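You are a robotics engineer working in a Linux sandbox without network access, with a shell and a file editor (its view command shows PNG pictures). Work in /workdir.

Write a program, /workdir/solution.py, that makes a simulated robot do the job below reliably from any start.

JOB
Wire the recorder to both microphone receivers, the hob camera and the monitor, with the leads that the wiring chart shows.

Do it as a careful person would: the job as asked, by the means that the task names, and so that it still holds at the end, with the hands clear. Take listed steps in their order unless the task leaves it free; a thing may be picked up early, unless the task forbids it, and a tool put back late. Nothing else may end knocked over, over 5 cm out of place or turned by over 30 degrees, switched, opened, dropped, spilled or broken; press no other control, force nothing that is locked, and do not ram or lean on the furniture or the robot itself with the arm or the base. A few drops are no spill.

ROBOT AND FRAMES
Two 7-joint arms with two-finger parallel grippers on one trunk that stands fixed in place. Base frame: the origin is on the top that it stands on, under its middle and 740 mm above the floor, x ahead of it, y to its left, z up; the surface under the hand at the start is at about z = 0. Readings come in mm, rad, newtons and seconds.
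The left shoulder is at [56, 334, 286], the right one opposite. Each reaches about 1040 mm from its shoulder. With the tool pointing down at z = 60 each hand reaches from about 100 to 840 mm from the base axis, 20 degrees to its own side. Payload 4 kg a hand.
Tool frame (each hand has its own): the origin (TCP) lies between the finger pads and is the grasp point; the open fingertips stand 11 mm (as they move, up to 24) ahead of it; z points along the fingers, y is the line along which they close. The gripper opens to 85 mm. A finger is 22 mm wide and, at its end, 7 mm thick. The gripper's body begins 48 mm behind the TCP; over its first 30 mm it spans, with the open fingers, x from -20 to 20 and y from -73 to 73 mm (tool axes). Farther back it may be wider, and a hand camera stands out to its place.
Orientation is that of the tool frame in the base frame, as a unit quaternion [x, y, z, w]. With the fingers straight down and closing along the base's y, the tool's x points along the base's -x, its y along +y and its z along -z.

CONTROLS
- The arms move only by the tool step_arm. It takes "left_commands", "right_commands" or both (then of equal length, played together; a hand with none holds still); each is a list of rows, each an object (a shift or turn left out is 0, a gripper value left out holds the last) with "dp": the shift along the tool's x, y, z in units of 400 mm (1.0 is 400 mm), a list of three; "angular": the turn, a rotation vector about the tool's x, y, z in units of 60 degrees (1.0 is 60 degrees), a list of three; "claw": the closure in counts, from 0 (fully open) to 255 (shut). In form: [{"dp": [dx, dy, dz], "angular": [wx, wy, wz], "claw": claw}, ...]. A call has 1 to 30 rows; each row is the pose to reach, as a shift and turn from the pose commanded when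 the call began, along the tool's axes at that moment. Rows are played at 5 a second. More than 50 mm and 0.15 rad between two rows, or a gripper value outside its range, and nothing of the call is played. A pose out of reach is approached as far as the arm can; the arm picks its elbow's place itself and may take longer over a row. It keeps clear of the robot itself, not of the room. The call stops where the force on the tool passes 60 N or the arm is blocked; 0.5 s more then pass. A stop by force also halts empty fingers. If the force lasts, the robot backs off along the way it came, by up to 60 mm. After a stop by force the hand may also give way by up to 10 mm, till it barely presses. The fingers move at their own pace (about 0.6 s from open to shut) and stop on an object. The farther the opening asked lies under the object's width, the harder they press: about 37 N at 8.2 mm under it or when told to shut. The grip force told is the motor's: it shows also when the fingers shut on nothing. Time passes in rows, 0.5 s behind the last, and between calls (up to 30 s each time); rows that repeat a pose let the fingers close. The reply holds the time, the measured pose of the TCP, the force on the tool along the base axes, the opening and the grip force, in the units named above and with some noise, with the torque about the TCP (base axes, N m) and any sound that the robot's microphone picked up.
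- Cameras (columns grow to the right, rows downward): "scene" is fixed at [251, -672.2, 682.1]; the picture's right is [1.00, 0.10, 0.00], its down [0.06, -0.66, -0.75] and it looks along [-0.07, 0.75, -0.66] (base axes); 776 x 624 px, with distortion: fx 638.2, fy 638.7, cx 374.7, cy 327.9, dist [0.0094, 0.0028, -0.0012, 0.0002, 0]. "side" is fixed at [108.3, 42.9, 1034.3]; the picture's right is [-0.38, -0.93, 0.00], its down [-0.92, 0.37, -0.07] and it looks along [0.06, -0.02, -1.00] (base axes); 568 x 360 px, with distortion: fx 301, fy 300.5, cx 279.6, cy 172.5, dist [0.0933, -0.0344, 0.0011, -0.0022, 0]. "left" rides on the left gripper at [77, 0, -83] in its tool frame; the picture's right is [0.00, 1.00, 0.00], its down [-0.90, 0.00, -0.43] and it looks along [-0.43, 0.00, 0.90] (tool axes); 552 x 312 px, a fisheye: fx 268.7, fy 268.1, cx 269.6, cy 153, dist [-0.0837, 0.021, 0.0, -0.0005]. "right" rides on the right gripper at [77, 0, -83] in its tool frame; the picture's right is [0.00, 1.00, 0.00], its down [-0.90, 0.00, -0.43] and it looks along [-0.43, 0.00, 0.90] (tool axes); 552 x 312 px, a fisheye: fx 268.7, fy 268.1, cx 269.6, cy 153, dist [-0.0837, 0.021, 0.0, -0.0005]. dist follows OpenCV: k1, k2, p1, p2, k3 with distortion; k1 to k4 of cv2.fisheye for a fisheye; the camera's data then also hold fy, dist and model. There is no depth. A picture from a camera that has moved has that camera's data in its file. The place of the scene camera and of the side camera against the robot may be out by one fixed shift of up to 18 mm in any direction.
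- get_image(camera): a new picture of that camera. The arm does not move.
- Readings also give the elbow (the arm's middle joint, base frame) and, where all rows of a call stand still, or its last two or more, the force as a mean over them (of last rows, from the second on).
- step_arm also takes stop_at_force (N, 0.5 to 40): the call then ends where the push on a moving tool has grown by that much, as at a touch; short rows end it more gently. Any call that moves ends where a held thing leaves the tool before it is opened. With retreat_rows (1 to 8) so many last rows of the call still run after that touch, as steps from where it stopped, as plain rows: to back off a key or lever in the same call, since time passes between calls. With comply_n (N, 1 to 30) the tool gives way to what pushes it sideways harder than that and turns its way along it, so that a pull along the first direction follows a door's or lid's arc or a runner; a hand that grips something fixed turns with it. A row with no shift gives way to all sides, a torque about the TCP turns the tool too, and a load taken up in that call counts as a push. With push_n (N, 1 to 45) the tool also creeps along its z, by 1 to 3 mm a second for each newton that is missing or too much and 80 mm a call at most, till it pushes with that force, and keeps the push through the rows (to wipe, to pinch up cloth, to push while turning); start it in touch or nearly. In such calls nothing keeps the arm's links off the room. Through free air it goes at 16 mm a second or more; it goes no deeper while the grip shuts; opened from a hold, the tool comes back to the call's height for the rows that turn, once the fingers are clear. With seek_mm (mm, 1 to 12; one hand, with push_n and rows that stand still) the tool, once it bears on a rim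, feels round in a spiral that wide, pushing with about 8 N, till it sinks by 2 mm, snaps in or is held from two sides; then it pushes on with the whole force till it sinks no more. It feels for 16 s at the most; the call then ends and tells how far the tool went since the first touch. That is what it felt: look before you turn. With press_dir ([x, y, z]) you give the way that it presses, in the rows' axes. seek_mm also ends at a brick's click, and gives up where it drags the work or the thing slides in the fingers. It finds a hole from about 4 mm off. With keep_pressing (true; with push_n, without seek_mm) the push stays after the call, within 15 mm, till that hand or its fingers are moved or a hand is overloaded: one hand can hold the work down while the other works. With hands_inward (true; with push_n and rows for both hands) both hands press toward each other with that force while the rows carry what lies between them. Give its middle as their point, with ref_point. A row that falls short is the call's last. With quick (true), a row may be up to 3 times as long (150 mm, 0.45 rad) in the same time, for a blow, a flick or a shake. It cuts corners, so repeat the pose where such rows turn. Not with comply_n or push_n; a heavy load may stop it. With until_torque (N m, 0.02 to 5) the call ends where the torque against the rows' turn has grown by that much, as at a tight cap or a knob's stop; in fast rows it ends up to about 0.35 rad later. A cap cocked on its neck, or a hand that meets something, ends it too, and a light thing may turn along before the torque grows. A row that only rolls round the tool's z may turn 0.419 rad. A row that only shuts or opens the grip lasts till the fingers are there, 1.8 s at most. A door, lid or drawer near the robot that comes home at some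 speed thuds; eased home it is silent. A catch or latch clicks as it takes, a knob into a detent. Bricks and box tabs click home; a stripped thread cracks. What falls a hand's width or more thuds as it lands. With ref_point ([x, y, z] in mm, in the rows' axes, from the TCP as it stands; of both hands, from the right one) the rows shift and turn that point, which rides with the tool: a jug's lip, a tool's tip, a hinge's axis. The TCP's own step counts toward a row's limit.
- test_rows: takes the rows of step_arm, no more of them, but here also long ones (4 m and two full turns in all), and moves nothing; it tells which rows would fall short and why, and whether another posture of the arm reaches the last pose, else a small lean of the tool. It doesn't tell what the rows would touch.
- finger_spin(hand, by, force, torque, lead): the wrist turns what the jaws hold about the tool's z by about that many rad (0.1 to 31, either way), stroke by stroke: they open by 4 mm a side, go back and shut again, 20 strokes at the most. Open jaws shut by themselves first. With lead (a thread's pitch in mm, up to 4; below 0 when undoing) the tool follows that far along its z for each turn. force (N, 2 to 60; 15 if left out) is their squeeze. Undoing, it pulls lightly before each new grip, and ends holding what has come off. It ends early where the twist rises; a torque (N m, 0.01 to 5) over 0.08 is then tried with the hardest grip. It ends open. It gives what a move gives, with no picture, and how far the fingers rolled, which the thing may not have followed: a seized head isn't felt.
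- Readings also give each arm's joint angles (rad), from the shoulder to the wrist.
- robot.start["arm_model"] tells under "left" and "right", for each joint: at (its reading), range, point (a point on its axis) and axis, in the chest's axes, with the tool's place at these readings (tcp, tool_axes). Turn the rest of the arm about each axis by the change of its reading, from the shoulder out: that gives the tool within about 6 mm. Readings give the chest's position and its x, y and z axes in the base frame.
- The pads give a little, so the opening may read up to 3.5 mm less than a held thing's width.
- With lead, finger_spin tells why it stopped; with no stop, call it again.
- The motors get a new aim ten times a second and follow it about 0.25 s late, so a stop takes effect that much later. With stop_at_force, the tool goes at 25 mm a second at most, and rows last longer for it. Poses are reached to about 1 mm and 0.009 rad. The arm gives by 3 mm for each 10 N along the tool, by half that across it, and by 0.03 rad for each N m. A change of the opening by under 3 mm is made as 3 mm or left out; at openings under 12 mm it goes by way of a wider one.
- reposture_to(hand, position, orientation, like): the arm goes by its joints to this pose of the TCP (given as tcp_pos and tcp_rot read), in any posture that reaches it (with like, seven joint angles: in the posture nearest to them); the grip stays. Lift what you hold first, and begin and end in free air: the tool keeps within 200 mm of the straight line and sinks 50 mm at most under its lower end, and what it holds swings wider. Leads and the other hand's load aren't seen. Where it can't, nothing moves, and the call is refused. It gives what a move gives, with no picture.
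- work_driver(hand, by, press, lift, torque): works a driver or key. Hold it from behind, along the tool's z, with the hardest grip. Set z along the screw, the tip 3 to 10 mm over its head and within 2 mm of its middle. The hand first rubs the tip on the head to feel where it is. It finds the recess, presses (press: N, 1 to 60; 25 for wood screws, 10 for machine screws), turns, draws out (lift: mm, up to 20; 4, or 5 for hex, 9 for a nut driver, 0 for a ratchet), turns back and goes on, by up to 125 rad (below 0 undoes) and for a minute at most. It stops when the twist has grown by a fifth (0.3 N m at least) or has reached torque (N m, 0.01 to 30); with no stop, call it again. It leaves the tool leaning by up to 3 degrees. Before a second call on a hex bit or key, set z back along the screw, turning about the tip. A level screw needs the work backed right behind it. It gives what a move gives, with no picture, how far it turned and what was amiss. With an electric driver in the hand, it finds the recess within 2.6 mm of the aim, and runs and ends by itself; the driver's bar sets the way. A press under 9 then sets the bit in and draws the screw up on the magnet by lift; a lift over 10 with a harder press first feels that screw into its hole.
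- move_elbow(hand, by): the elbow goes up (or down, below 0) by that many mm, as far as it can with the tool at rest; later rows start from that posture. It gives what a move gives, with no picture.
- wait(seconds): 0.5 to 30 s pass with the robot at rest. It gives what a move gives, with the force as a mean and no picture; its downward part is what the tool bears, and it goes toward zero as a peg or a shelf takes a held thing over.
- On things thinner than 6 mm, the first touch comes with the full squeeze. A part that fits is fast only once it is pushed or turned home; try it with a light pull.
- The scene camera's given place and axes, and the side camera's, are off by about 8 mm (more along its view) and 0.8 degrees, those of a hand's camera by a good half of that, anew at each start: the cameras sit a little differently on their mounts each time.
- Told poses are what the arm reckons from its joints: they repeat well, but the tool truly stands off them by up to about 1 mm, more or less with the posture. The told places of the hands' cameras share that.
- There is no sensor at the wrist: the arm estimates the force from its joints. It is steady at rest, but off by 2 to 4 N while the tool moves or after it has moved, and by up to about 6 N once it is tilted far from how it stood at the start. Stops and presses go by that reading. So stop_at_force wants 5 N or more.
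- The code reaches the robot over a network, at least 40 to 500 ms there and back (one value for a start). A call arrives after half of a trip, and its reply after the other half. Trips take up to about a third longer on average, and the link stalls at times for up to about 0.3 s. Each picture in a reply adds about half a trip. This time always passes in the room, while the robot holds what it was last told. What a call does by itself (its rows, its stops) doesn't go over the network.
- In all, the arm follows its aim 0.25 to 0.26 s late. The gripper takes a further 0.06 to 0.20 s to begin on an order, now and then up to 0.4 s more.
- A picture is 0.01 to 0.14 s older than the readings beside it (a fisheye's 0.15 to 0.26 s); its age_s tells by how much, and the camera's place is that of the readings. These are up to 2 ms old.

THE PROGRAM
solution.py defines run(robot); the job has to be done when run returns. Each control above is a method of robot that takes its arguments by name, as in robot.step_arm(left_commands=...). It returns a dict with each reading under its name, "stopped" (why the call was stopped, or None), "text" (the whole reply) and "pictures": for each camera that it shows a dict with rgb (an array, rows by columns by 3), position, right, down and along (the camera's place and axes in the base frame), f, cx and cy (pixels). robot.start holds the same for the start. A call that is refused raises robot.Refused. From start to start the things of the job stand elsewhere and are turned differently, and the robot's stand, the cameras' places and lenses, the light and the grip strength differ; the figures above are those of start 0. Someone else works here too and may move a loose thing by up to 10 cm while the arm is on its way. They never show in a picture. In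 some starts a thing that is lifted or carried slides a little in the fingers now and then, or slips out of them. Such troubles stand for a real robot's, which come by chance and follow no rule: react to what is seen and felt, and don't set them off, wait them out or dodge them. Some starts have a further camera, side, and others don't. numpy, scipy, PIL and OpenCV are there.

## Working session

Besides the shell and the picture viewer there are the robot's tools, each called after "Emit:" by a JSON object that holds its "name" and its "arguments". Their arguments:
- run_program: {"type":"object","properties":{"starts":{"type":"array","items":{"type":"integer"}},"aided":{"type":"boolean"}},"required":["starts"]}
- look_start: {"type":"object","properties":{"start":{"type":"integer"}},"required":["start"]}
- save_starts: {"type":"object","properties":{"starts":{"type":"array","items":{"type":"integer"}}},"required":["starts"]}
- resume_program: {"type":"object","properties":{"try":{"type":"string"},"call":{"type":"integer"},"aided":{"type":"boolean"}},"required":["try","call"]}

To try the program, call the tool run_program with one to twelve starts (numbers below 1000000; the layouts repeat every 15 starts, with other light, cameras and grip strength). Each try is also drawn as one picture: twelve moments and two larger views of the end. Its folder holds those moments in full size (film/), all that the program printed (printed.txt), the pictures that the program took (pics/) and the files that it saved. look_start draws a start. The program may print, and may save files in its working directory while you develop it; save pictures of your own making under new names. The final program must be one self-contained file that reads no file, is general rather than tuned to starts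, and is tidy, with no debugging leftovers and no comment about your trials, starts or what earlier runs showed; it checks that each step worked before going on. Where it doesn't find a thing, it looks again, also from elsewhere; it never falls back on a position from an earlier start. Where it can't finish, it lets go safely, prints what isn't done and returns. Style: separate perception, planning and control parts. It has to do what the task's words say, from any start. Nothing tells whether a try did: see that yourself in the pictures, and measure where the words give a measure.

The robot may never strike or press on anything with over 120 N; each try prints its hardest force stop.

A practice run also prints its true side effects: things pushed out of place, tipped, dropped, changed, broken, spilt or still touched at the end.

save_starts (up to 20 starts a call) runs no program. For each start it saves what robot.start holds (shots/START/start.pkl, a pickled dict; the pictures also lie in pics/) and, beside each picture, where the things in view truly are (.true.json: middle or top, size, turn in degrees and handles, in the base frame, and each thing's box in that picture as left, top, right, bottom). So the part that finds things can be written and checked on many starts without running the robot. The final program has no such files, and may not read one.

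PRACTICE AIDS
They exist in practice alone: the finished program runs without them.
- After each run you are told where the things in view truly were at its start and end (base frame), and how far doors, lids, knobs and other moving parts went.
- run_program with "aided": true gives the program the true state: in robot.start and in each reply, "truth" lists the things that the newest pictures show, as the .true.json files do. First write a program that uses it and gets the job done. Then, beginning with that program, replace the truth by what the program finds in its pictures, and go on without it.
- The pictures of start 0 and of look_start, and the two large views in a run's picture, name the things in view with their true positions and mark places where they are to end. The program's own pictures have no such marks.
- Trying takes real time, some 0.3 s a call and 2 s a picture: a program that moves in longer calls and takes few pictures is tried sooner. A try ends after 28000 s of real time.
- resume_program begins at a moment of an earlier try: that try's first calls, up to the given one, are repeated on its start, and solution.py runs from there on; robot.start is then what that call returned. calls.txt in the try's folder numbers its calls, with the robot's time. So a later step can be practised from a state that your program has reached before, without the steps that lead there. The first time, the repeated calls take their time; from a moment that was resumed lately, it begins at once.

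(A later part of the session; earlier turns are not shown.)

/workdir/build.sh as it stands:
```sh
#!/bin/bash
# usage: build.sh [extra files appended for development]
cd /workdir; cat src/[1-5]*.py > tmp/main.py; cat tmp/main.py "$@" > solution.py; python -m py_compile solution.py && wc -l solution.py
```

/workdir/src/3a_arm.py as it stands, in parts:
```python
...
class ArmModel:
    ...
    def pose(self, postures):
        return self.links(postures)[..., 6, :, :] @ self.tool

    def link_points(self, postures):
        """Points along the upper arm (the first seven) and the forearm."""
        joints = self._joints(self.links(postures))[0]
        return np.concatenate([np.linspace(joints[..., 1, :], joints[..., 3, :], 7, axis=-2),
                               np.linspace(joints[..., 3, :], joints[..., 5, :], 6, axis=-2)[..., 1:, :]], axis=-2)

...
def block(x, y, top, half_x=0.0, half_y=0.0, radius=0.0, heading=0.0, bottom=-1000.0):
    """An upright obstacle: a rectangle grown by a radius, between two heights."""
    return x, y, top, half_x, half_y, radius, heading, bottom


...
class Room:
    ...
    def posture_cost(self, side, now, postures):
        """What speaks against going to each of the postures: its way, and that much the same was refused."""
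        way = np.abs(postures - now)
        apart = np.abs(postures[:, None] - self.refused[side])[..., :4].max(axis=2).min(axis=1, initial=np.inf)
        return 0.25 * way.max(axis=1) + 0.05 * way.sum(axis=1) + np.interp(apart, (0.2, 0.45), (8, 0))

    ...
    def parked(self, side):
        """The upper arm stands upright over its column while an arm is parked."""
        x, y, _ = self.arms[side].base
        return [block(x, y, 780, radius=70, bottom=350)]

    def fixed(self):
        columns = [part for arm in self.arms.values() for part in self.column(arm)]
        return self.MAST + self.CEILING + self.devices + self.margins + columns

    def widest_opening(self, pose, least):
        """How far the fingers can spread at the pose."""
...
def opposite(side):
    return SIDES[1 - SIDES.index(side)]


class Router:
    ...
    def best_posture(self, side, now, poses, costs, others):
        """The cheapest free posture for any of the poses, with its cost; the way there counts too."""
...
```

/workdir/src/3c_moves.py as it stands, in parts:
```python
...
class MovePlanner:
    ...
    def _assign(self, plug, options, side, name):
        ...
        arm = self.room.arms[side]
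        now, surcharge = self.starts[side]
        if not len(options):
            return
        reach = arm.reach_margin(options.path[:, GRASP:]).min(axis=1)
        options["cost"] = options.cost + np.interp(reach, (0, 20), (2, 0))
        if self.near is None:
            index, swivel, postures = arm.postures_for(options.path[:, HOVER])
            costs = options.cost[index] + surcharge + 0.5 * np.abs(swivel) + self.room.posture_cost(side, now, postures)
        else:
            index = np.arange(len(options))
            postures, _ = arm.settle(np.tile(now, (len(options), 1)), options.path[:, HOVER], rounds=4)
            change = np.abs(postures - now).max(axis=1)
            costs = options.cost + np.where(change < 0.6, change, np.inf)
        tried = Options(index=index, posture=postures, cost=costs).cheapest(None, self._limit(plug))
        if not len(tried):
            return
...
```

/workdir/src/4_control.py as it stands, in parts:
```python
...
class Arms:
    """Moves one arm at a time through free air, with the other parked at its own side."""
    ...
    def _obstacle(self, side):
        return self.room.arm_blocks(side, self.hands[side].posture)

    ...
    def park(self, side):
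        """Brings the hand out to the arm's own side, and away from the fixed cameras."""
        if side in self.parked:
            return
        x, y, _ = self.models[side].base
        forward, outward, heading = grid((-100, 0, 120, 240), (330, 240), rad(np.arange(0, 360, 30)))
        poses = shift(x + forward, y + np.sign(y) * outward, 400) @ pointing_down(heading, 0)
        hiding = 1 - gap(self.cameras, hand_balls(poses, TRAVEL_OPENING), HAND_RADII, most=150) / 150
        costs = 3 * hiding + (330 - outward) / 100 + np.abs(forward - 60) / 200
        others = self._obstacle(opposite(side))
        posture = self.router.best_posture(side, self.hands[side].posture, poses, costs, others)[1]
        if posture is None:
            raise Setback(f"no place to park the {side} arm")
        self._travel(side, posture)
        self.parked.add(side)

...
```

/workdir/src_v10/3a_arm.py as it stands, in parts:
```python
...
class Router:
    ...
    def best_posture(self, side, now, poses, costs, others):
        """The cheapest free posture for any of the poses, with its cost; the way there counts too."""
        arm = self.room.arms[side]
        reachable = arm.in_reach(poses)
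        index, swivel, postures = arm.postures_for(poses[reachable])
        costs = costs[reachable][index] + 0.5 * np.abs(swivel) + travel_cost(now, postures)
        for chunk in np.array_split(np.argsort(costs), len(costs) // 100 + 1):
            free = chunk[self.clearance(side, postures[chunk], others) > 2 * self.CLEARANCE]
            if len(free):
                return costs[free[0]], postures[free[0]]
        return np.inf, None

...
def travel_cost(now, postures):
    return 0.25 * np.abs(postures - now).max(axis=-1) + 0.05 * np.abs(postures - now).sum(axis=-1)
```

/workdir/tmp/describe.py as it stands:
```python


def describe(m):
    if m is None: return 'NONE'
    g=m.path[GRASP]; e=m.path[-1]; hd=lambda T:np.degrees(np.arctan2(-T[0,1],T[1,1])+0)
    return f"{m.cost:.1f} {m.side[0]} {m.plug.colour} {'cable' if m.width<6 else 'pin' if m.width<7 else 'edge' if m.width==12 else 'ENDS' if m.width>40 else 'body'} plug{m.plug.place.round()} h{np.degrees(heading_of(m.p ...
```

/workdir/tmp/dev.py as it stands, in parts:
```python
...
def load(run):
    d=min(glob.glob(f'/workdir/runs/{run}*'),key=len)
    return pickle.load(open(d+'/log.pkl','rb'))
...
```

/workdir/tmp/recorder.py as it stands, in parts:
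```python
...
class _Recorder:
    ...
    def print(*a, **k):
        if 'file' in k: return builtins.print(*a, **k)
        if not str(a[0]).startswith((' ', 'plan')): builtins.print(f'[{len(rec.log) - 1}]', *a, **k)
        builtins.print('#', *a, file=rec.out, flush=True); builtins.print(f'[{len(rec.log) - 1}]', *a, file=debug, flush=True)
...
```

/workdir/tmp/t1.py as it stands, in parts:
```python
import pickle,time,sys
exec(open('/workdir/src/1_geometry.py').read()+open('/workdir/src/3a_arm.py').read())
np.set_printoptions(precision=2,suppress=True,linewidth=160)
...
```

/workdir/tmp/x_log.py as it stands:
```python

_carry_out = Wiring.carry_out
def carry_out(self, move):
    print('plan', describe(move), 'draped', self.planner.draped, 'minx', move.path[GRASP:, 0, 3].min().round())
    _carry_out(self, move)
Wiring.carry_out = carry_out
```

```bash
cd /workdir && cp src_v10/3a_arm.py src/3a_arm.py && cp src_v10/4_control.py src/4_control.py && python - <<'E'
import re
p='src/3c_moves.py'; s=open(p).read()
s=s.replace("self.room.posture_cost(side, now, postures)","travel_cost(now, postures)"); open(p,'w').write(s)
p='src/3a_arm.py'; s=open(p).read()
s=s.replace('''        return [block(x, y, 780, radius=70, bottom=350)]
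''','''        return [block(x, y, 780, radius=70, bottom=350)]

    def left_free(self, side):
        """The air before a parked arm's column, which it leaves to the other arm."""
        x, y, _ = self.arms[side].base
        return [block(x + 260, y, 780, 100, 60, bottom=560)]
''')
open(p,'w').write(s)
p='src/4_control.py'; s=open(p).read()
s=s.replace('''        others = self._obstacle(opposite(side))
        posture = self.router.best_posture(side, self.hands[side].posture, poses, costs, others)[1]
''','''        others = self._obstacle(opposite(side)) + self.room.left_free(side)
        posture = self.router.best_posture(side, self.hands[side].posture, poses, costs, others)[1]
''')
open(p,'w').write(s)
E
diff -r src src_v10
cat > tmp/t64.py <<'E'
import sys; sys.path.insert(0,'/workdir/tmp')
from dev import *
from collections import Counter
C=Counter()
class R: pass
for d in sorted(glob.glob('/workdir/runs/048_*/log.pkl')):
    log=pickle.load(open(d,'rb')); start=log[0][2]; last=start
    r=R(); r.start=start
    A=Arms(r)
    got=[]
    A._travel=lambda side,posture: got.append(posture)
    k=0
    for i,(n,kw,rr) in enumerate(log):
        if isinstance(rr,dict) and 'clock' in rr: last=rr
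        if n=='get_image':
            k+=1
            if k%3: continue
            A.link.reading=last; side=kw['camera']; A.parked=set()
            try:
                A.park(side)
            except Setback as e:
                C[str(e)]+=1; continue
            q=got[-1]; arm=A.models[side]
            el=arm.link_points(q)[6]
            C[(side[0],tuple((np.round(el/20)*20).astype(int).tolist()),tuple(arm.pose(q)[:3,3].round(-1).astype(int).tolist()))]+=1
for k,v in sorted(C.items(),key=str): print(k,v)
E
python tmp/t64.py
```

```text
diff -r src/2b_plugs.py src_v10/2b_plugs.py
409,413d408
<     def plugged_cables(self):
<         """Points of the leads that are in at both ends. These have no slack to give, and lie over the loose ones."""
<         colours = [plug.colour for plug in self.inserted.values()]
<         return np.vstack([np.empty((0, 3))] + [self.cables[one] for one in self.shapes if colours.count(one) == 2])
< 
diff -r src/3a_arm.py src_v10/3a_arm.py
208,212d207
<     def left_free(self, side):
<         """The air before a parked arm's column, which it leaves to the other arm."""
<         x, y, _ = self.arms[side].base
<         return [block(x + 260, y, 780, 100, 60, bottom=560)]
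< 
diff -r src/3c_moves.py src_v10/3c_moves.py
521d520
<         """Pulls at the cable. One away from the devices must not take the fingers to a lead that is plugged in."""
536,539c535
<         tugging = level_gap(self.table.plugged_cables(), tips[:, 3:], 40, most=5)
<         outward = np.maximum(-pull[:, 0], 0) / 50
<         options["cost"] = (options.cost + np.interp(crossing, (-6, 5), (4, 0)) * (1 + outward)
<                            + np.interp(tugging, (-15, 5), (3, 0)) * outward)
---
>         options["cost"] = options.cost + np.interp(crossing, (-6, 5), (4, 0)) * (1 + np.maximum(-pull[:, 0], 0) / 50)
diff -r src/4_control.py src_v10/4_control.py
171c171
<         others = self._obstacle(opposite(side)) + self.room.left_free(side)
---
>         others = self._obstacle(opposite(side))
('l', (-20, 420, 680), (180, 660, 400)) 6
('l', (-20, 420, 700), (180, 660, 400)) 8
('l', (-40, 360, 700), (60, 660, 400)) 24
('l', (60, 340, 700), (60, 660, 400)) 9
('l', (60, 360, 700), (180, 660, 400)) 39
('r', (-20, -420, 700), (180, -660, 400)) 1
('r', (-40, -360, 700), (60, -660, 400)) 23
('r', (120, -400, 700), (300, -660, 400)) 7
('r', (60, -340, 700), (60, -660, 400)) 4
('r', (60, -360, 700), (180, -660, 400)) 14
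('r', (60, -460, 680), (300, -660, 400)) 2
```

```bash
cd /workdir && ./build.sh tmp/describe.py tmp/x_log.py tmp/recorder.py
```

```text
2416 solution.py
```

Emit:
{"name": "run_program", "arguments": {"starts": [623,488,53]}}

```text
start 623: the program ran to its end; ended at 1078 s after 544 calls; force stops 0; side effects: none; picture: runs/049_start623/film.png
truly, at the start (base frame, mm): blue lead middle [154.0, 580.0, 7.0]; blue jack plug middle [237.0, 446.0, 7.0], turned 33.0 degrees; blue jack plug middle [194.0, 435.0, 8.0], turned 12.0 degrees; red lead middle [120.0, 591.0, 4.0]; red jack plug middle [143.0, 438.0, 7.0], turned -178.0 degrees; red jack plug middle [94.0, 433.0, 7.0], turned -178.0 degrees; yellow lead middle [276.0, 44.0, 3.0]; yellow video plug middle [256.0, 193.0, 6.0], turned 27.0 degrees; yellow video plug middle [213.0, 171.0, 6.0], turned 27.0 degrees; green lead middle [112.0, 178.0, 3.0]; green video plug middle [211.0, 287.0, 6.0], turned -33.0 degrees; green video plug middle [171.0, 313.0, 6.0], turned -33.0 degrees; wiring chart middle [604.0, 220.0, 178.0], turned -96.0 degrees
truly, at the end (base frame, mm): blue lead middle [202.0, 493.0, 31.0]; blue jack plug middle [313.0, 645.0, 42.0], turned 90.0 degrees; blue jack plug middle [313.0, 339.0, 42.0], turned 90.0 degrees; red lead middle [161.0, 459.0, 22.0]; red jack plug middle [313.0, 525.0, 42.0], turned -90.0 degrees; red jack plug middle [313.0, 387.0, 42.0], turned -90.0 degrees; yellow lead middle [181.0, 146.0, 21.0]; yellow video plug middle [302.0, -10.0, 42.0], turned -92.0 degrees; yellow video plug middle [302.0, 291.0, 42.0], turned -90.0 degrees; green lead middle [161.0, 176.0, 20.0]; green video plug middle [302.0, 115.0, 42.0],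 turned -90.0 degrees; green video plug middle [302.0, 243.0, 42.0], turned -90.0 degrees
[544] All four leads are plugged in at both ends.

start 488: the program ran to its end; ended at 939 s after 479 calls; force stops 0; side effects: none; picture: runs/049_start488/film.png
truly, at the start (base frame, mm): blue lead middle [154.0, 580.0, 7.0]; blue jack plug middle [237.0, 446.0, 7.0], turned 33.0 degrees; blue jack plug middle [194.0, 435.0, 8.0], turned 12.0 degrees; red lead middle [120.0, 591.0, 4.0]; red jack plug middle [143.0, 438.0, 7.0], turned -178.0 degrees; red jack plug middle [94.0, 433.0, 7.0], turned -178.0 degrees; yellow lead middle [276.0, 44.0, 3.0]; yellow video plug middle [256.0, 193.0, 6.0], turned 27.0 degrees; yellow video plug middle [213.0, 171.0, 6.0], turned 27.0 degrees; green lead middle [112.0, 178.0, 3.0]; green video plug middle [211.0, 287.0, 6.0], turned -33.0 degrees; green video plug middle [171.0, 313.0, 6.0], turned -33.0 degrees; wiring chart middle [604.0, 220.0, 178.0], turned -96.0 degrees
truly, at the end (base frame, mm): blue lead middle [200.0, 493.0, 31.0]; blue jack plug middle [313.0, 645.0, 42.0], turned 90.0 degrees; blue jack plug middle [313.0, 339.0, 42.0], turned 90.0 degrees; red lead middle [161.0, 459.0, 22.0]; red jack plug middle [313.0, 525.0, 42.0], turned -90.0 degrees; red jack plug middle [313.0, 387.0, 42.0], turned -90.0 degrees; yellow lead middle [181.0, 146.0, 21.0]; yellow video plug middle [302.0, -10.0, 42.0], turned -90.0 degrees; yellow video plug middle [302.0, 291.0, 42.0], turned -89.0 degrees; green lead middle [162.0, 167.0, 19.0]; green video plug middle [302.0, 115.0, 42.0], turned -90.0 degrees; green video plug middle [302.0, 243.0, 43.0], turned -90.0 degrees
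[479] All four leads are plugged in at both ends.

start 53: the program ran to its end; ended at 936 s after 474 calls; force stops 0; side effects: none; picture: runs/049_start53/film.png
truly, at the start (base frame, mm): blue lead middle [154.0, 580.0, 7.0]; blue jack plug middle [237.0, 446.0, 7.0], turned 33.0 degrees; blue jack plug middle [194.0, 435.0, 8.0], turned 12.0 degrees; red lead middle [120.0, 591.0, 4.0]; red jack plug middle [143.0, 438.0, 7.0], turned -178.0 degrees; red jack plug middle [94.0, 433.0, 7.0], turned -178.0 degrees; yellow lead middle [276.0, 44.0, 3.0]; yellow video plug middle [256.0, 193.0, 6.0], turned 27.0 degrees; yellow video plug middle [213.0, 171.0, 6.0], turned 27.0 degrees; green lead middle [112.0, 178.0, 3.0]; green video plug middle [211.0, 287.0, 6.0], turned -33.0 degrees; green video plug middle [171.0, 313.0, 6.0], turned -33.0 degrees; wiring chart middle [604.0, 220.0, 178.0], turned -96.0 degrees
truly, at the end (base frame, mm): blue lead middle [198.0, 492.0, 31.0]; blue jack plug middle [313.0, 645.0, 42.0], turned 90.0 degrees; blue jack plug middle [313.0, 339.0, 42.0], turned 90.0 degrees; red lead middle [161.0, 458.0, 22.0]; red jack plug middle [313.0, 525.0, 42.0], turned -90.0 degrees; red jack plug middle [313.0, 387.0, 42.0], turned -90.0 degrees; yellow lead middle [181.0, 147.0, 22.0]; yellow video plug middle [302.0, -9.0, 42.0], turned -91.0 degrees; yellow video plug middle [302.0, 291.0, 42.0], turned -89.0 degrees; green lead middle [162.0, 168.0, 20.0]; green video plug middle [302.0, 115.0, 43.0], turned -90.0 degrees; green video plug middle [302.0, 243.0, 43.0], turned -90.0 degrees
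[474] All four leads are plugged in at both ends.
```

```bash
cd /workdir && cat runs/049_start623/debug.txt | grep -i -c refus; ./build.sh && cp solution.py tmp/final_v11.py && rm -rf src_v11 && cp -r src src_v11 && md5sum solution.py && awk 'length>120' solution.py | wc -l && python -m pyflakes solution.py; grep -n "print(\|open(" solution.py
```

```text
0
2366 solution.py
7990e98e996fc0881be6c094c548a182  solution.py
0
604:        self.open_cells = self.is_open(self.plane(0))
609:    def is_open(self, points):
813:        return points[self.ground.is_open(points)]
1974:                print(f"The {side} arm stays where it is: {setback}.")
1992:                print(f"No look with the {side} hand: {setback}.")
2317:            print(f"On letting go, {setback}.")
2332:                print(f"The {colour} lead: {setback}.")
2359:        print(f"Stopped: {setback}.")
2364:        print(f"Not done: no plug is home in {', '.join(missing)}.")
2366:        print("All four leads are plugged in at both ends.")
python3.13: No module named pyflakes
```

Emit:
{"name": "run_program", "arguments": {"starts": [750,751,752,753,754,755,756,757,758,759,760,761]}}

```text
start 750: the program ran to its end; ended at 778 s after 386 calls; force stops 0; side effects: none; picture: runs/050_start750/film.png
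truly, at the start (base frame, mm): blue lead middle [192.0, 317.0, 4.0]; blue jack plug middle [234.0, 172.0, 8.0], turned -178.0 degrees; blue jack plug middle [192.0, 154.0, 8.0], turned -175.0 degrees; red lead middle [153.0, 249.0, 3.0]; red jack plug middle [109.0, 97.0, 8.0], turned 155.0 degrees; red jack plug middle [66.0, 118.0, 8.0], turned 156.0 degrees; yellow lead middle [224.0, -139.0, 5.0]; yellow video plug middle [254.0, 4.0, 6.0], turned 0.0 degrees; yellow video plug middle [206.0, 9.0, 6.0], turned -7.0 degrees; green lead middle [191.0, -208.0, 3.0]; green video plug middle [120.0, -81.0, 6.0], turned 38.0 degrees; green video plug middle [87.0, -103.0, 6.0], turned 35.0 degrees; wiring chart middle [614.0, -50.0, 178.0], turned -94.0 degrees
truly, at the end (base frame, mm): blue lead middle [184.0, 202.0, 20.0]; blue jack plug middle [313.0, 345.0, 42.0], turned -90.0 degrees; blue jack plug middle [313.0, 39.0, 42.0], turned -90.0 degrees; red lead middle [162.0, 159.0, 20.0]; red jack plug middle [313.0, 225.0, 42.0], turned -90.0 degrees; red jack plug middle [313.0, 87.0, 42.0], turned -90.0 degrees; yellow lead middle [184.0, -172.0, 22.0]; yellow video plug middle [303.0, -310.0, 42.0], turned -90.0 degrees; yellow video plug middle [302.0, -9.0, 42.0], turned -90.0 degrees; green lead middle [161.0, -126.0, 23.0]; green video plug middle [302.0, -185.0, 43.0], turned -91.0 degrees; green video plug middle [302.0, -57.0, 43.0], turned -90.0 degrees; press handle middle [380.0, 710.0, 12.0], turned -90.0 degrees
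All four leads are plugged in at both ends.

start 751: the program ran to its end; ended at 827 s after 417 calls; force stops 0; side effects: none; picture: runs/050_start751/film.png
truly, at the start (base frame, mm): blue lead middle [258.0, 286.0, 3.0]; blue jack plug middle [299.0, 133.0, 8.0], turned -174.0 degrees; blue jack plug middle [251.0, 128.0, 8.0], turned -174.0 degrees; red lead middle [166.0, 310.0, 3.0]; red jack plug middle [142.0, 155.0, 8.0], turned 163.0 degrees; red jack plug middle [96.0, 169.0, 8.0], turned 163.0 degrees; yellow lead middle [242.0, -130.0, 3.0]; yellow video plug middle [223.0, 16.0, 6.0], turned 17.0 degrees; yellow video plug middle [177.0, 2.0, 6.0], turned 17.0 degrees; green lead middle [204.0, -311.0, 3.0]; green video plug middle [152.0, -173.0, 6.0], turned 30.0 degrees; green video plug middle [111.0, -197.0, 6.0], turned 30.0 degrees; wiring chart middle [632.0, -51.0, 178.0], turned -89.0 degrees
truly, at the end (base frame, mm): blue lead middle [182.0, 192.0, 21.0]; blue jack plug middle [313.0, 345.0, 42.0], turned -90.0 degrees; blue jack plug middle [313.0, 39.0, 42.0], turned -90.0 degrees; red lead middle [163.0, 166.0, 18.0]; red jack plug middle [313.0, 225.0, 42.0], turned -90.0 degrees; red jack plug middle [313.0, 87.0, 42.0], turned -90.0 degrees; yellow lead middle [250.0, -190.0, 21.0]; yellow video plug middle [302.0, -310.0, 43.0], turned -90.0 degrees; yellow video plug middle [302.0, -9.0, 40.0], turned -90.0 degrees; green lead middle [161.0, -126.0, 20.0]; green video plug middle [302.0, -185.0, 42.0], turned -90.0 degrees; green video plug middle [302.0, -57.0, 42.0], turned -90.0 degrees
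All four leads are plugged in at both ends.

start 752: the program ran to its end; ended at 725 s after 357 calls; force stops 0; side effects: none; picture: runs/050_start752/film.png
truly, at the start (base frame, mm): blue lead middle [246.0, 285.0, 3.0]; blue jack plug middle [282.0, 131.0, 8.0], turned -176.0 degrees; blue jack plug middle [234.0, 128.0, 8.0], turned -176.0 degrees; red lead middle [103.0, 135.0, 3.0]; red jack plug middle [142.0, -17.0, 8.0], turned -174.0 degrees; red jack plug middle [95.0, -22.0, 8.0], turned -174.0 degrees; yellow lead middle [265.0, -191.0, 3.0]; yellow video plug middle [242.0, -44.0, 6.0], turned 25.0 degrees; yellow video plug middle [199.0, -64.0, 6.0], turned 25.0 degrees; green lead middle [175.0, -243.0, 3.0]; green video plug middle [124.0, -105.0, 6.0], turned 30.0 degrees; green video plug middle [82.0, -129.0, 6.0], turned 30.0 degrees; wiring chart middle [607.0, 3.0, 178.0], turned -85.0 degrees
truly, at the end (base frame, mm): blue lead middle [182.0, 193.0, 19.0]; blue jack plug middle [313.0, 345.0, 42.0], turned -90.0 degrees; blue jack plug middle [313.0, 39.0, 42.0], turned -90.0 degrees; red lead middle [162.0, 158.0, 20.0]; red jack plug middle [313.0, 225.0, 42.0], turned -90.0 degrees; red jack plug middle [313.0, 87.0, 42.0], turned -90.0 degrees; yellow lead middle [249.0, -188.0, 25.0]; yellow video plug middle [303.0, -310.0, 42.0], turned -90.0 degrees; yellow video plug middle [302.0, -9.0, 43.0], turned -90.0 degrees; green lead middle [161.0, -123.0, 21.0]; green video plug middle [302.0, -185.0, 42.0], turned -90.0 degrees; green video plug middle [302.0, -57.0, 43.0], turned -90.0 degrees; press handle middle [380.0, 710.0, 12.0], turned -90.0 degrees
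All four leads are plugged in at both ends.

start 753: the program ran to its end; ended at 1079 s after 484 calls; force stops 0; side effects: none; picture: runs/050_start753/film.png
truly, at the start (base frame, mm): blue lead middle [284.0, 242.0, 3.0]; blue jack plug middle [302.0, 86.0, 8.0], turned 178.0 degrees; blue jack plug middle [254.0, 88.0, 8.0], turned 178.0 degrees; red lead middle [192.0, 276.0, 3.0]; red jack plug middle [146.0, 125.0, 8.0], turned 154.0 degrees; red jack plug middle [103.0, 146.0, 8.0], turned 154.0 degrees; yellow lead middle [273.0, -279.0, 3.0]; yellow video plug middle [255.0, -131.0, 6.0], turned 21.0 degrees; yellow video plug middle [210.0, -148.0, 6.0], turned 21.0 degrees; green lead middle [66.0, -135.0, 3.0]; green video plug middle [155.0, -17.0, 6.0], turned -28.0 degrees; green video plug middle [113.0, 5.0, 6.0], turned -28.0 degrees; wiring chart middle [615.0, 15.0, 178.0], turned -108.0 degrees
truly, at the end (base frame, mm): blue lead middle [182.0, 194.0, 21.0]; blue jack plug middle [313.0, 345.0, 42.0], turned -90.0 degrees; blue jack plug middle [313.0, 39.0, 42.0], turned -90.0 degrees; red lead middle [163.0, 167.0, 18.0]; red jack plug middle [313.0, 225.0, 42.0], turned -90.0 degrees; red jack plug middle [313.0, 87.0, 42.0], turned -90.0 degrees; yellow lead middle [180.0, -158.0, 19.0]; yellow video plug middle [302.0, -310.0, 42.0], turned -91.0 degrees; yellow video plug middle [302.0, -9.0, 41.0], turned -90.0 degrees; green lead middle [161.0, -123.0, 20.0]; green video plug middle [302.0, -185.0, 42.0], turned -90.0 degrees; green video plug middle [302.0, -57.0, 42.0], turned -90.0 degrees; press handle middle [380.0, 710.0, 12.0], turned -90.0 degrees
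The blue lead: the fingers hold 6.4 mm instead of 4.6 mm.
All four leads are plugged in at both ends.

start 754: the program ran to its end; ended at 915 s after 438 calls; force stops 0; side effects: none; picture: runs/050_start754/film.png
truly, at the start (base frame, mm): blue lead middle [280.0, 272.0, 3.0]; blue jack plug middle [250.0, 114.0, 8.0], turned 145.0 degrees; blue jack plug middle [211.0, 142.0, 8.0], turned 145.0 degrees; red lead middle [76.0, 141.0, 3.0]; red jack plug middle [131.0, -7.0, 8.0], turned -168.0 degrees; red jack plug middle [85.0, -16.0, 8.0], turned -168.0 degrees; yellow lead middle [296.0, -121.0, 34.0]; yellow video plug middle [264.0, 17.0, 6.0], turned 35.0 degrees; yellow video plug middle [224.0, -10.0, 6.0], turned 35.0 degrees; green lead middle [192.0, -298.0, 3.0]; green video plug middle [172.0, -151.0, 6.0], turned 17.0 degrees; green video plug middle [126.0, -166.0, 6.0], turned 17.0 degrees; wiring chart middle [619.0, 113.0, 178.0], turned -91.0 degrees
truly, at the end (base frame, mm): blue lead middle [182.0, 188.0, 18.0]; blue jack plug middle [313.0, 345.0, 42.0], turned -90.0 degrees; blue jack plug middle [313.0, 39.0, 42.0], turned -91.0 degrees; red lead middle [162.0, 158.0, 19.0]; red jack plug middle [313.0, 225.0, 42.0], turned -90.0 degrees; red jack plug middle [313.0, 87.0, 42.0], turned -90.0 degrees; yellow lead middle [227.0, -186.0, 33.0]; yellow video plug middle [302.0, -9.0, 42.0], turned -90.0 degrees; yellow video plug middle [302.0, -310.0, 42.0], turned -91.0 degrees; green lead middle [161.0, -123.0, 22.0]; green video plug middle [302.0, -185.0, 42.0], turned -90.0 degrees; green video plug middle [302.0, -57.0, 42.0], turned -90.0 degrees; press handle middle [380.0, 710.0, 12.0],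 turned -90.0 degrees
All four leads are plugged in at both ends.

start 755: the program ran to its end; ended at 970 s after 472 calls; force stops 0; side effects: none; picture: runs/050_start755/film.png
truly, at the start (base frame, mm): blue lead middle [295.0, 595.0, 3.0]; blue jack plug middle [293.0, 435.0, 8.0], turned 154.0 degrees; blue jack plug middle [250.0, 456.0, 8.0], turned 154.0 degrees; red lead middle [62.0, 622.0, 3.0]; red jack plug middle [134.0, 482.0, 8.0], turned -161.0 degrees; red jack plug middle [89.0, 467.0, 8.0], turned -161.0 degrees; yellow lead middle [221.0, 170.0, 3.0]; yellow video plug middle [230.0, 317.0, 6.0], turned 6.0 degrees; yellow video plug middle [182.0, 312.0, 6.0], turned 6.0 degrees; green lead middle [117.0, 90.0, 3.0]; green video plug middle [120.0, 237.0, 6.0], turned 9.0 degrees; green video plug middle [72.0, 230.0, 6.0], turned 9.0 degrees; wiring chart middle [605.0, 251.0, 178.0], turned -72.0 degrees
truly, at the end (base frame, mm): blue lead middle [184.0, 482.0, 22.0]; blue jack plug middle [313.0, 645.0, 42.0], turned -90.0 degrees; blue jack plug middle [313.0, 339.0, 42.0], turned -90.0 degrees; red lead middle [163.0, 466.0, 19.0]; red jack plug middle [313.0, 525.0, 42.0], turned -90.0 degrees; red jack plug middle [313.0, 387.0, 42.0], turned -90.0 degrees; yellow lead middle [182.0, 134.0, 22.0]; yellow video plug middle [302.0, -10.0, 42.0], turned -90.0 degrees; yellow video plug middle [302.0, 291.0, 42.0], turned -90.0 degrees; green lead middle [161.0, 174.0, 22.0]; green video plug middle [302.0, 115.0, 42.0], turned -91.0 degrees; green video plug middle [302.0, 243.0, 42.0], turned -90.0 degrees
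All four leads are plugged in at both ends.

start 756: the program ran to its end; ended at 1409 s after 672 calls; force stops 0; side effects: none; picture: runs/050_start756/film.png
truly, at the start (base frame, mm): blue lead middle [287.0, 547.0, 3.0]; blue jack plug middle [283.0, 387.0, 8.0], turned 162.0 degrees; blue jack plug middle [237.0, 402.0, 8.0], turned 162.0 degrees; red lead middle [102.0, 593.0, 3.0]; red jack plug middle [115.0, 436.0, 8.0], turned 176.0 degrees; red jack plug middle [67.0, 440.0, 8.0], turned 176.0 degrees; yellow lead middle [312.0, 138.0, 34.0]; yellow video plug middle [289.0, 271.0, 6.0], turned 21.0 degrees; yellow video plug middle [244.0, 254.0, 6.0], turned 21.0 degrees; green lead middle [172.0, 43.0, 3.0]; green video plug middle [168.0, 191.0, 6.0], turned 11.0 degrees; green video plug middle [121.0, 181.0, 6.0], turned 11.0 degrees; wiring chart middle [594.0, 253.0, 178.0], turned -101.0 degrees
truly, at the end (base frame, mm): blue lead middle [209.0, 491.0, 23.0]; blue jack plug middle [313.0, 645.0, 42.0], turned 90.0 degrees; blue jack plug middle [313.0, 339.0, 42.0], turned 90.0 degrees; red lead middle [161.0, 458.0, 22.0]; red jack plug middle [313.0, 525.0, 42.0], turned -90.0 degrees; red jack plug middle [313.0, 387.0, 42.0], turned -90.0 degrees; yellow lead middle [222.0, 115.0, 36.0]; yellow video plug middle [302.0, -9.0, 43.0], turned -91.0 degrees; yellow video plug middle [302.0, 291.0, 42.0], turned 91.0 degrees; green lead middle [160.0, 176.0, 23.0]; green video plug middle [302.0, 115.0, 42.0], turned -89.0 degrees; green video plug middle [302.0, 243.0, 43.0], turned -90.0 degrees
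The blue lead: something lies in the place that was to be free.
The blue lead: the fingers hold 6.4 mm instead of 4.6 mm.
All four leads are plugged in at both ends.

start 757: the program ran to its end; ended at 897 s after 395 calls; force stops 0; side effects: none; picture: runs/050_start757/film.png
truly, at the start (base frame, mm): blue lead middle [267.0, 290.0, 3.0]; blue jack plug middle [257.0, 131.0, 8.0], turned 163.0 degrees; blue jack plug middle [210.0, 145.0, 8.0], turned 163.0 degrees; red lead middle [95.0, 147.0, 3.0]; red jack plug middle [177.0, 13.0, 8.0], turned -157.0 degrees; red jack plug middle [133.0, -6.0, 8.0], turned -157.0 degrees; yellow lead middle [284.0, -134.0, 3.0]; yellow video plug middle [301.0, 15.0, 6.0], turned 15.0 degrees; yellow video plug middle [255.0, 3.0, 6.0], turned 15.0 degrees; green lead middle [165.0, -275.0, 3.0]; green video plug middle [175.0, -128.0, 6.0], turned 6.0 degrees; green video plug middle [127.0, -133.0, 6.0], turned 6.0 degrees; wiring chart middle [605.0, 46.0, 178.0], turned -83.0 degrees
truly, at the end (base frame, mm): blue lead middle [182.0, 191.0, 20.0]; blue jack plug middle [313.0, 345.0, 42.0], turned -90.0 degrees; blue jack plug middle [313.0, 39.0, 42.0], turned -90.0 degrees; red lead middle [162.0, 158.0, 19.0]; red jack plug middle [313.0, 225.0, 42.0], turned -90.0 degrees; red jack plug middle [313.0, 87.0, 42.0], turned -90.0 degrees; yellow lead middle [178.0, -152.0, 23.0]; yellow video plug middle [303.0, -310.0, 42.0], turned -91.0 degrees; yellow video plug middle [302.0, -9.0, 42.0], turned -90.0 degrees; green lead middle [162.0, -130.0, 18.0]; green video plug middle [303.0, -185.0, 42.0], turned -90.0 degrees; green video plug middle [302.0, -57.0, 43.0], turned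 -90.0 degrees; press handle middle [380.0, 710.0, 12.0], turned -90.0 degrees; press spindle middle [380.0, 870.0, 56.0], turned -90.0 degrees
All four leads are plugged in at both ends.

start 758: the program ran to its end; ended at 1206 s after 581 calls; force stops 0; side effects: none; picture: runs/050_start758/film.png
truly, at the start (base frame, mm): blue lead middle [154.0, 580.0, 7.0]; blue jack plug middle [237.0, 446.0, 7.0], turned 33.0 degrees; blue jack plug middle [194.0, 435.0, 8.0], turned 12.0 degrees; red lead middle [120.0, 591.0, 4.0]; red jack plug middle [143.0, 438.0, 7.0], turned -178.0 degrees; red jack plug middle [94.0, 433.0, 7.0], turned -178.0 degrees; yellow lead middle [276.0, 44.0, 3.0]; yellow video plug middle [256.0, 193.0, 6.0], turned 27.0 degrees; yellow video plug middle [213.0, 171.0, 6.0], turned 27.0 degrees; green lead middle [112.0, 178.0, 3.0]; green video plug middle [211.0, 287.0, 6.0], turned -33.0 degrees; green video plug middle [171.0, 313.0, 6.0], turned -33.0 degrees; wiring chart middle [604.0, 220.0, 178.0], turned -96.0 degrees
truly, at the end (base frame, mm): blue lead middle [195.0, 492.0, 28.0]; blue jack plug middle [313.0, 645.0, 42.0], turned 90.0 degrees; blue jack plug middle [313.0, 339.0, 42.0], turned -90.0 degrees; red lead middle [162.0, 460.0, 21.0]; red jack plug middle [313.0, 525.0, 42.0], turned -90.0 degrees; red jack plug middle [313.0, 387.0, 42.0], turned -90.0 degrees; yellow lead middle [181.0, 146.0, 21.0]; yellow video plug middle [302.0, -10.0, 42.0], turned -90.0 degrees; yellow video plug middle [302.0, 290.0, 42.0], turned -89.0 degrees; green lead middle [162.0, 168.0, 18.0]; green video plug middle [302.0, 115.0, 42.0], turned -90.0 degrees; green video plug middle [302.0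, 243.0, 42.0], turned -90.0 degrees
All four leads are plugged in at both ends.

start 759: the program ran to its end; ended at 996 s after 485 calls; force stops 0; side effects: none; picture: runs/050_start759/film.png
truly, at the start (base frame, mm): blue lead middle [292.0, 335.0, 3.0]; blue jack plug middle [271.0, 176.0, 8.0], turned 149.0 degrees; blue jack plug middle [229.0, 201.0, 8.0], turned 149.0 degrees; red lead middle [23.0, 187.0, 3.0]; red jack plug middle [138.0, 79.0, 8.0], turned -142.0 degrees; red jack plug middle [100.0, 49.0, 8.0], turned -142.0 degrees; yellow lead middle [274.0, -301.0, 3.0]; yellow video plug middle [307.0, -157.0, 6.0], turned -4.0 degrees; yellow video plug middle [259.0, -154.0, 6.0], turned -4.0 degrees; green lead middle [224.0, -174.0, 3.0]; green video plug middle [225.0, -23.0, 6.0], turned 25.0 degrees; green video plug middle [181.0, -44.0, 6.0], turned 25.0 degrees; wiring chart middle [622.0, 41.0, 178.0], turned -87.0 degrees
truly, at the end (base frame, mm): blue lead middle [183.0, 187.0, 18.0]; blue jack plug middle [313.0, 345.0, 42.0], turned -90.0 degrees; blue jack plug middle [313.0, 39.0, 42.0], turned -90.0 degrees; red lead middle [162.0, 158.0, 19.0]; red jack plug middle [313.0, 225.0, 42.0], turned -90.0 degrees; red jack plug middle [313.0, 87.0, 42.0], turned -90.0 degrees; yellow lead middle [184.0, -167.0, 21.0]; yellow video plug middle [302.0, -310.0, 42.0], turned -90.0 degrees; yellow video plug middle [302.0, -9.0, 42.0], turned -89.0 degrees; green lead middle [178.0, -141.0, 20.0]; green video plug middle [302.0, -57.0, 42.0], turned -90.0 degrees; green video plug middle [302.0, -185.0, 42.0], turned -90.0 degrees; press handle middle [380.0, 710.0, 12.0], turned -90.0 degrees;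 press spindle middle [380.0, 870.0, 56.0], turned -90.0 degrees
All four leads are plugged in at both ends.

start 760: the program ran to its end; ended at 1083 s after 485 calls; force stops 0; side effects: none; picture: runs/050_start760/film.png
truly, at the start (base frame, mm): blue lead middle [327.0, 207.0, 36.0]; blue jack plug middle [275.0, 72.0, 8.0], turned 152.0 degrees; blue jack plug middle [232.0, 96.0, 7.0], turned 152.0 degrees; red lead middle [212.0, 319.0, 3.0]; red jack plug middle [158.0, 172.0, 8.0], turned 151.0 degrees; red jack plug middle [116.0, 195.0, 8.0], turned 151.0 degrees; yellow lead middle [214.0, -206.0, 3.0]; yellow video plug middle [281.0, -84.0, 6.0], turned -12.0 degrees; yellow video plug middle [241.0, -54.0, 6.0], turned -14.0 degrees; green lead middle [161.0, -238.0, 5.0]; green video plug middle [129.0, -93.0, 6.0], turned 20.0 degrees; green video plug middle [90.0, -111.0, 6.0], turned 16.0 degrees; wiring chart middle [604.0, 38.0, 178.0], turned -85.0 degrees
truly, at the end (base frame, mm): blue lead middle [182.0, 183.0, 23.0]; blue jack plug middle [313.0, 39.0, 42.0], turned 90.0 degrees; blue jack plug middle [313.0, 345.0, 42.0], turned 90.0 degrees; red lead middle [164.0, 167.0, 17.0]; red jack plug middle [313.0, 225.0, 42.0], turned -90.0 degrees; red jack plug middle [313.0, 87.0, 42.0], turned -90.0 degrees; yellow lead middle [180.0, -164.0, 21.0]; yellow video plug middle [302.0, -310.0, 42.0], turned -90.0 degrees; yellow video plug middle [302.0, -9.0, 42.0], turned -90.0 degrees; green lead middle [162.0, -131.0, 18.0]; green video plug middle [302.0, -185.0, 42.0], turned -91.0 degrees; green video plug middle [302.0, -57.0, 42.0], turned -90.0 degrees; press handle middle [380.0, 710.0, 12.0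], turned -90.0 degrees; press spindle middle [380.0, 870.0, 56.0], turned -90.0 degrees
All four leads are plugged in at both ends.

start 761: the program ran to its end; ended at 1483 s after 625 calls; force stops 0; side effects: none; picture: runs/050_start761/film.png
truly, at the start (base frame, mm): blue lead middle [210.0, 534.0, 3.0]; blue jack plug middle [297.0, 404.0, 8.0], turned -158.0 degrees; blue jack plug middle [254.0, 381.0, 8.0], turned -154.0 degrees; red lead middle [176.0, 641.0, 4.0]; red jack plug middle [154.0, 483.0, 8.0], turned 166.0 degrees; red jack plug middle [108.0, 500.0, 8.0], turned 167.0 degrees; yellow lead middle [187.0, 156.0, 3.0]; yellow video plug middle [197.0, 292.0, 6.0], turned -12.0 degrees; yellow video plug middle [150.0, 302.0, 6.0], turned -12.0 degrees; green lead middle [95.0, -4.0, 3.0]; green video plug middle [154.0, 131.0, 6.0], turned -14.0 degrees; green video plug middle [108.0, 143.0, 6.0], turned -14.0 degrees; wiring chart middle [602.0, 415.0, 178.0], turned -93.0 degrees
truly, at the end (base frame, mm): blue lead middle [182.0, 493.0, 20.0]; blue jack plug middle [313.0, 645.0, 42.0], turned -90.0 degrees; blue jack plug middle [313.0, 339.0, 42.0], turned -90.0 degrees; red lead middle [161.0, 458.0, 21.0]; red jack plug middle [313.0, 525.0, 42.0], turned -90.0 degrees; red jack plug middle [313.0, 387.0, 42.0], turned -90.0 degrees; yellow lead middle [182.0, 133.0, 24.0]; yellow video plug middle [302.0, -10.0, 42.0], turned -90.0 degrees; yellow video plug middle [302.0, 291.0, 42.0], turned -90.0 degrees; green lead middle [162.0, 166.0, 18.0]; green video plug middle [302.0, 115.0, 42.0], turned -90.0 degrees; green video plug middle [302.0, 243.0, 42.0], turned -90.0 degrees
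All four leads are plugged in at both ends.
```

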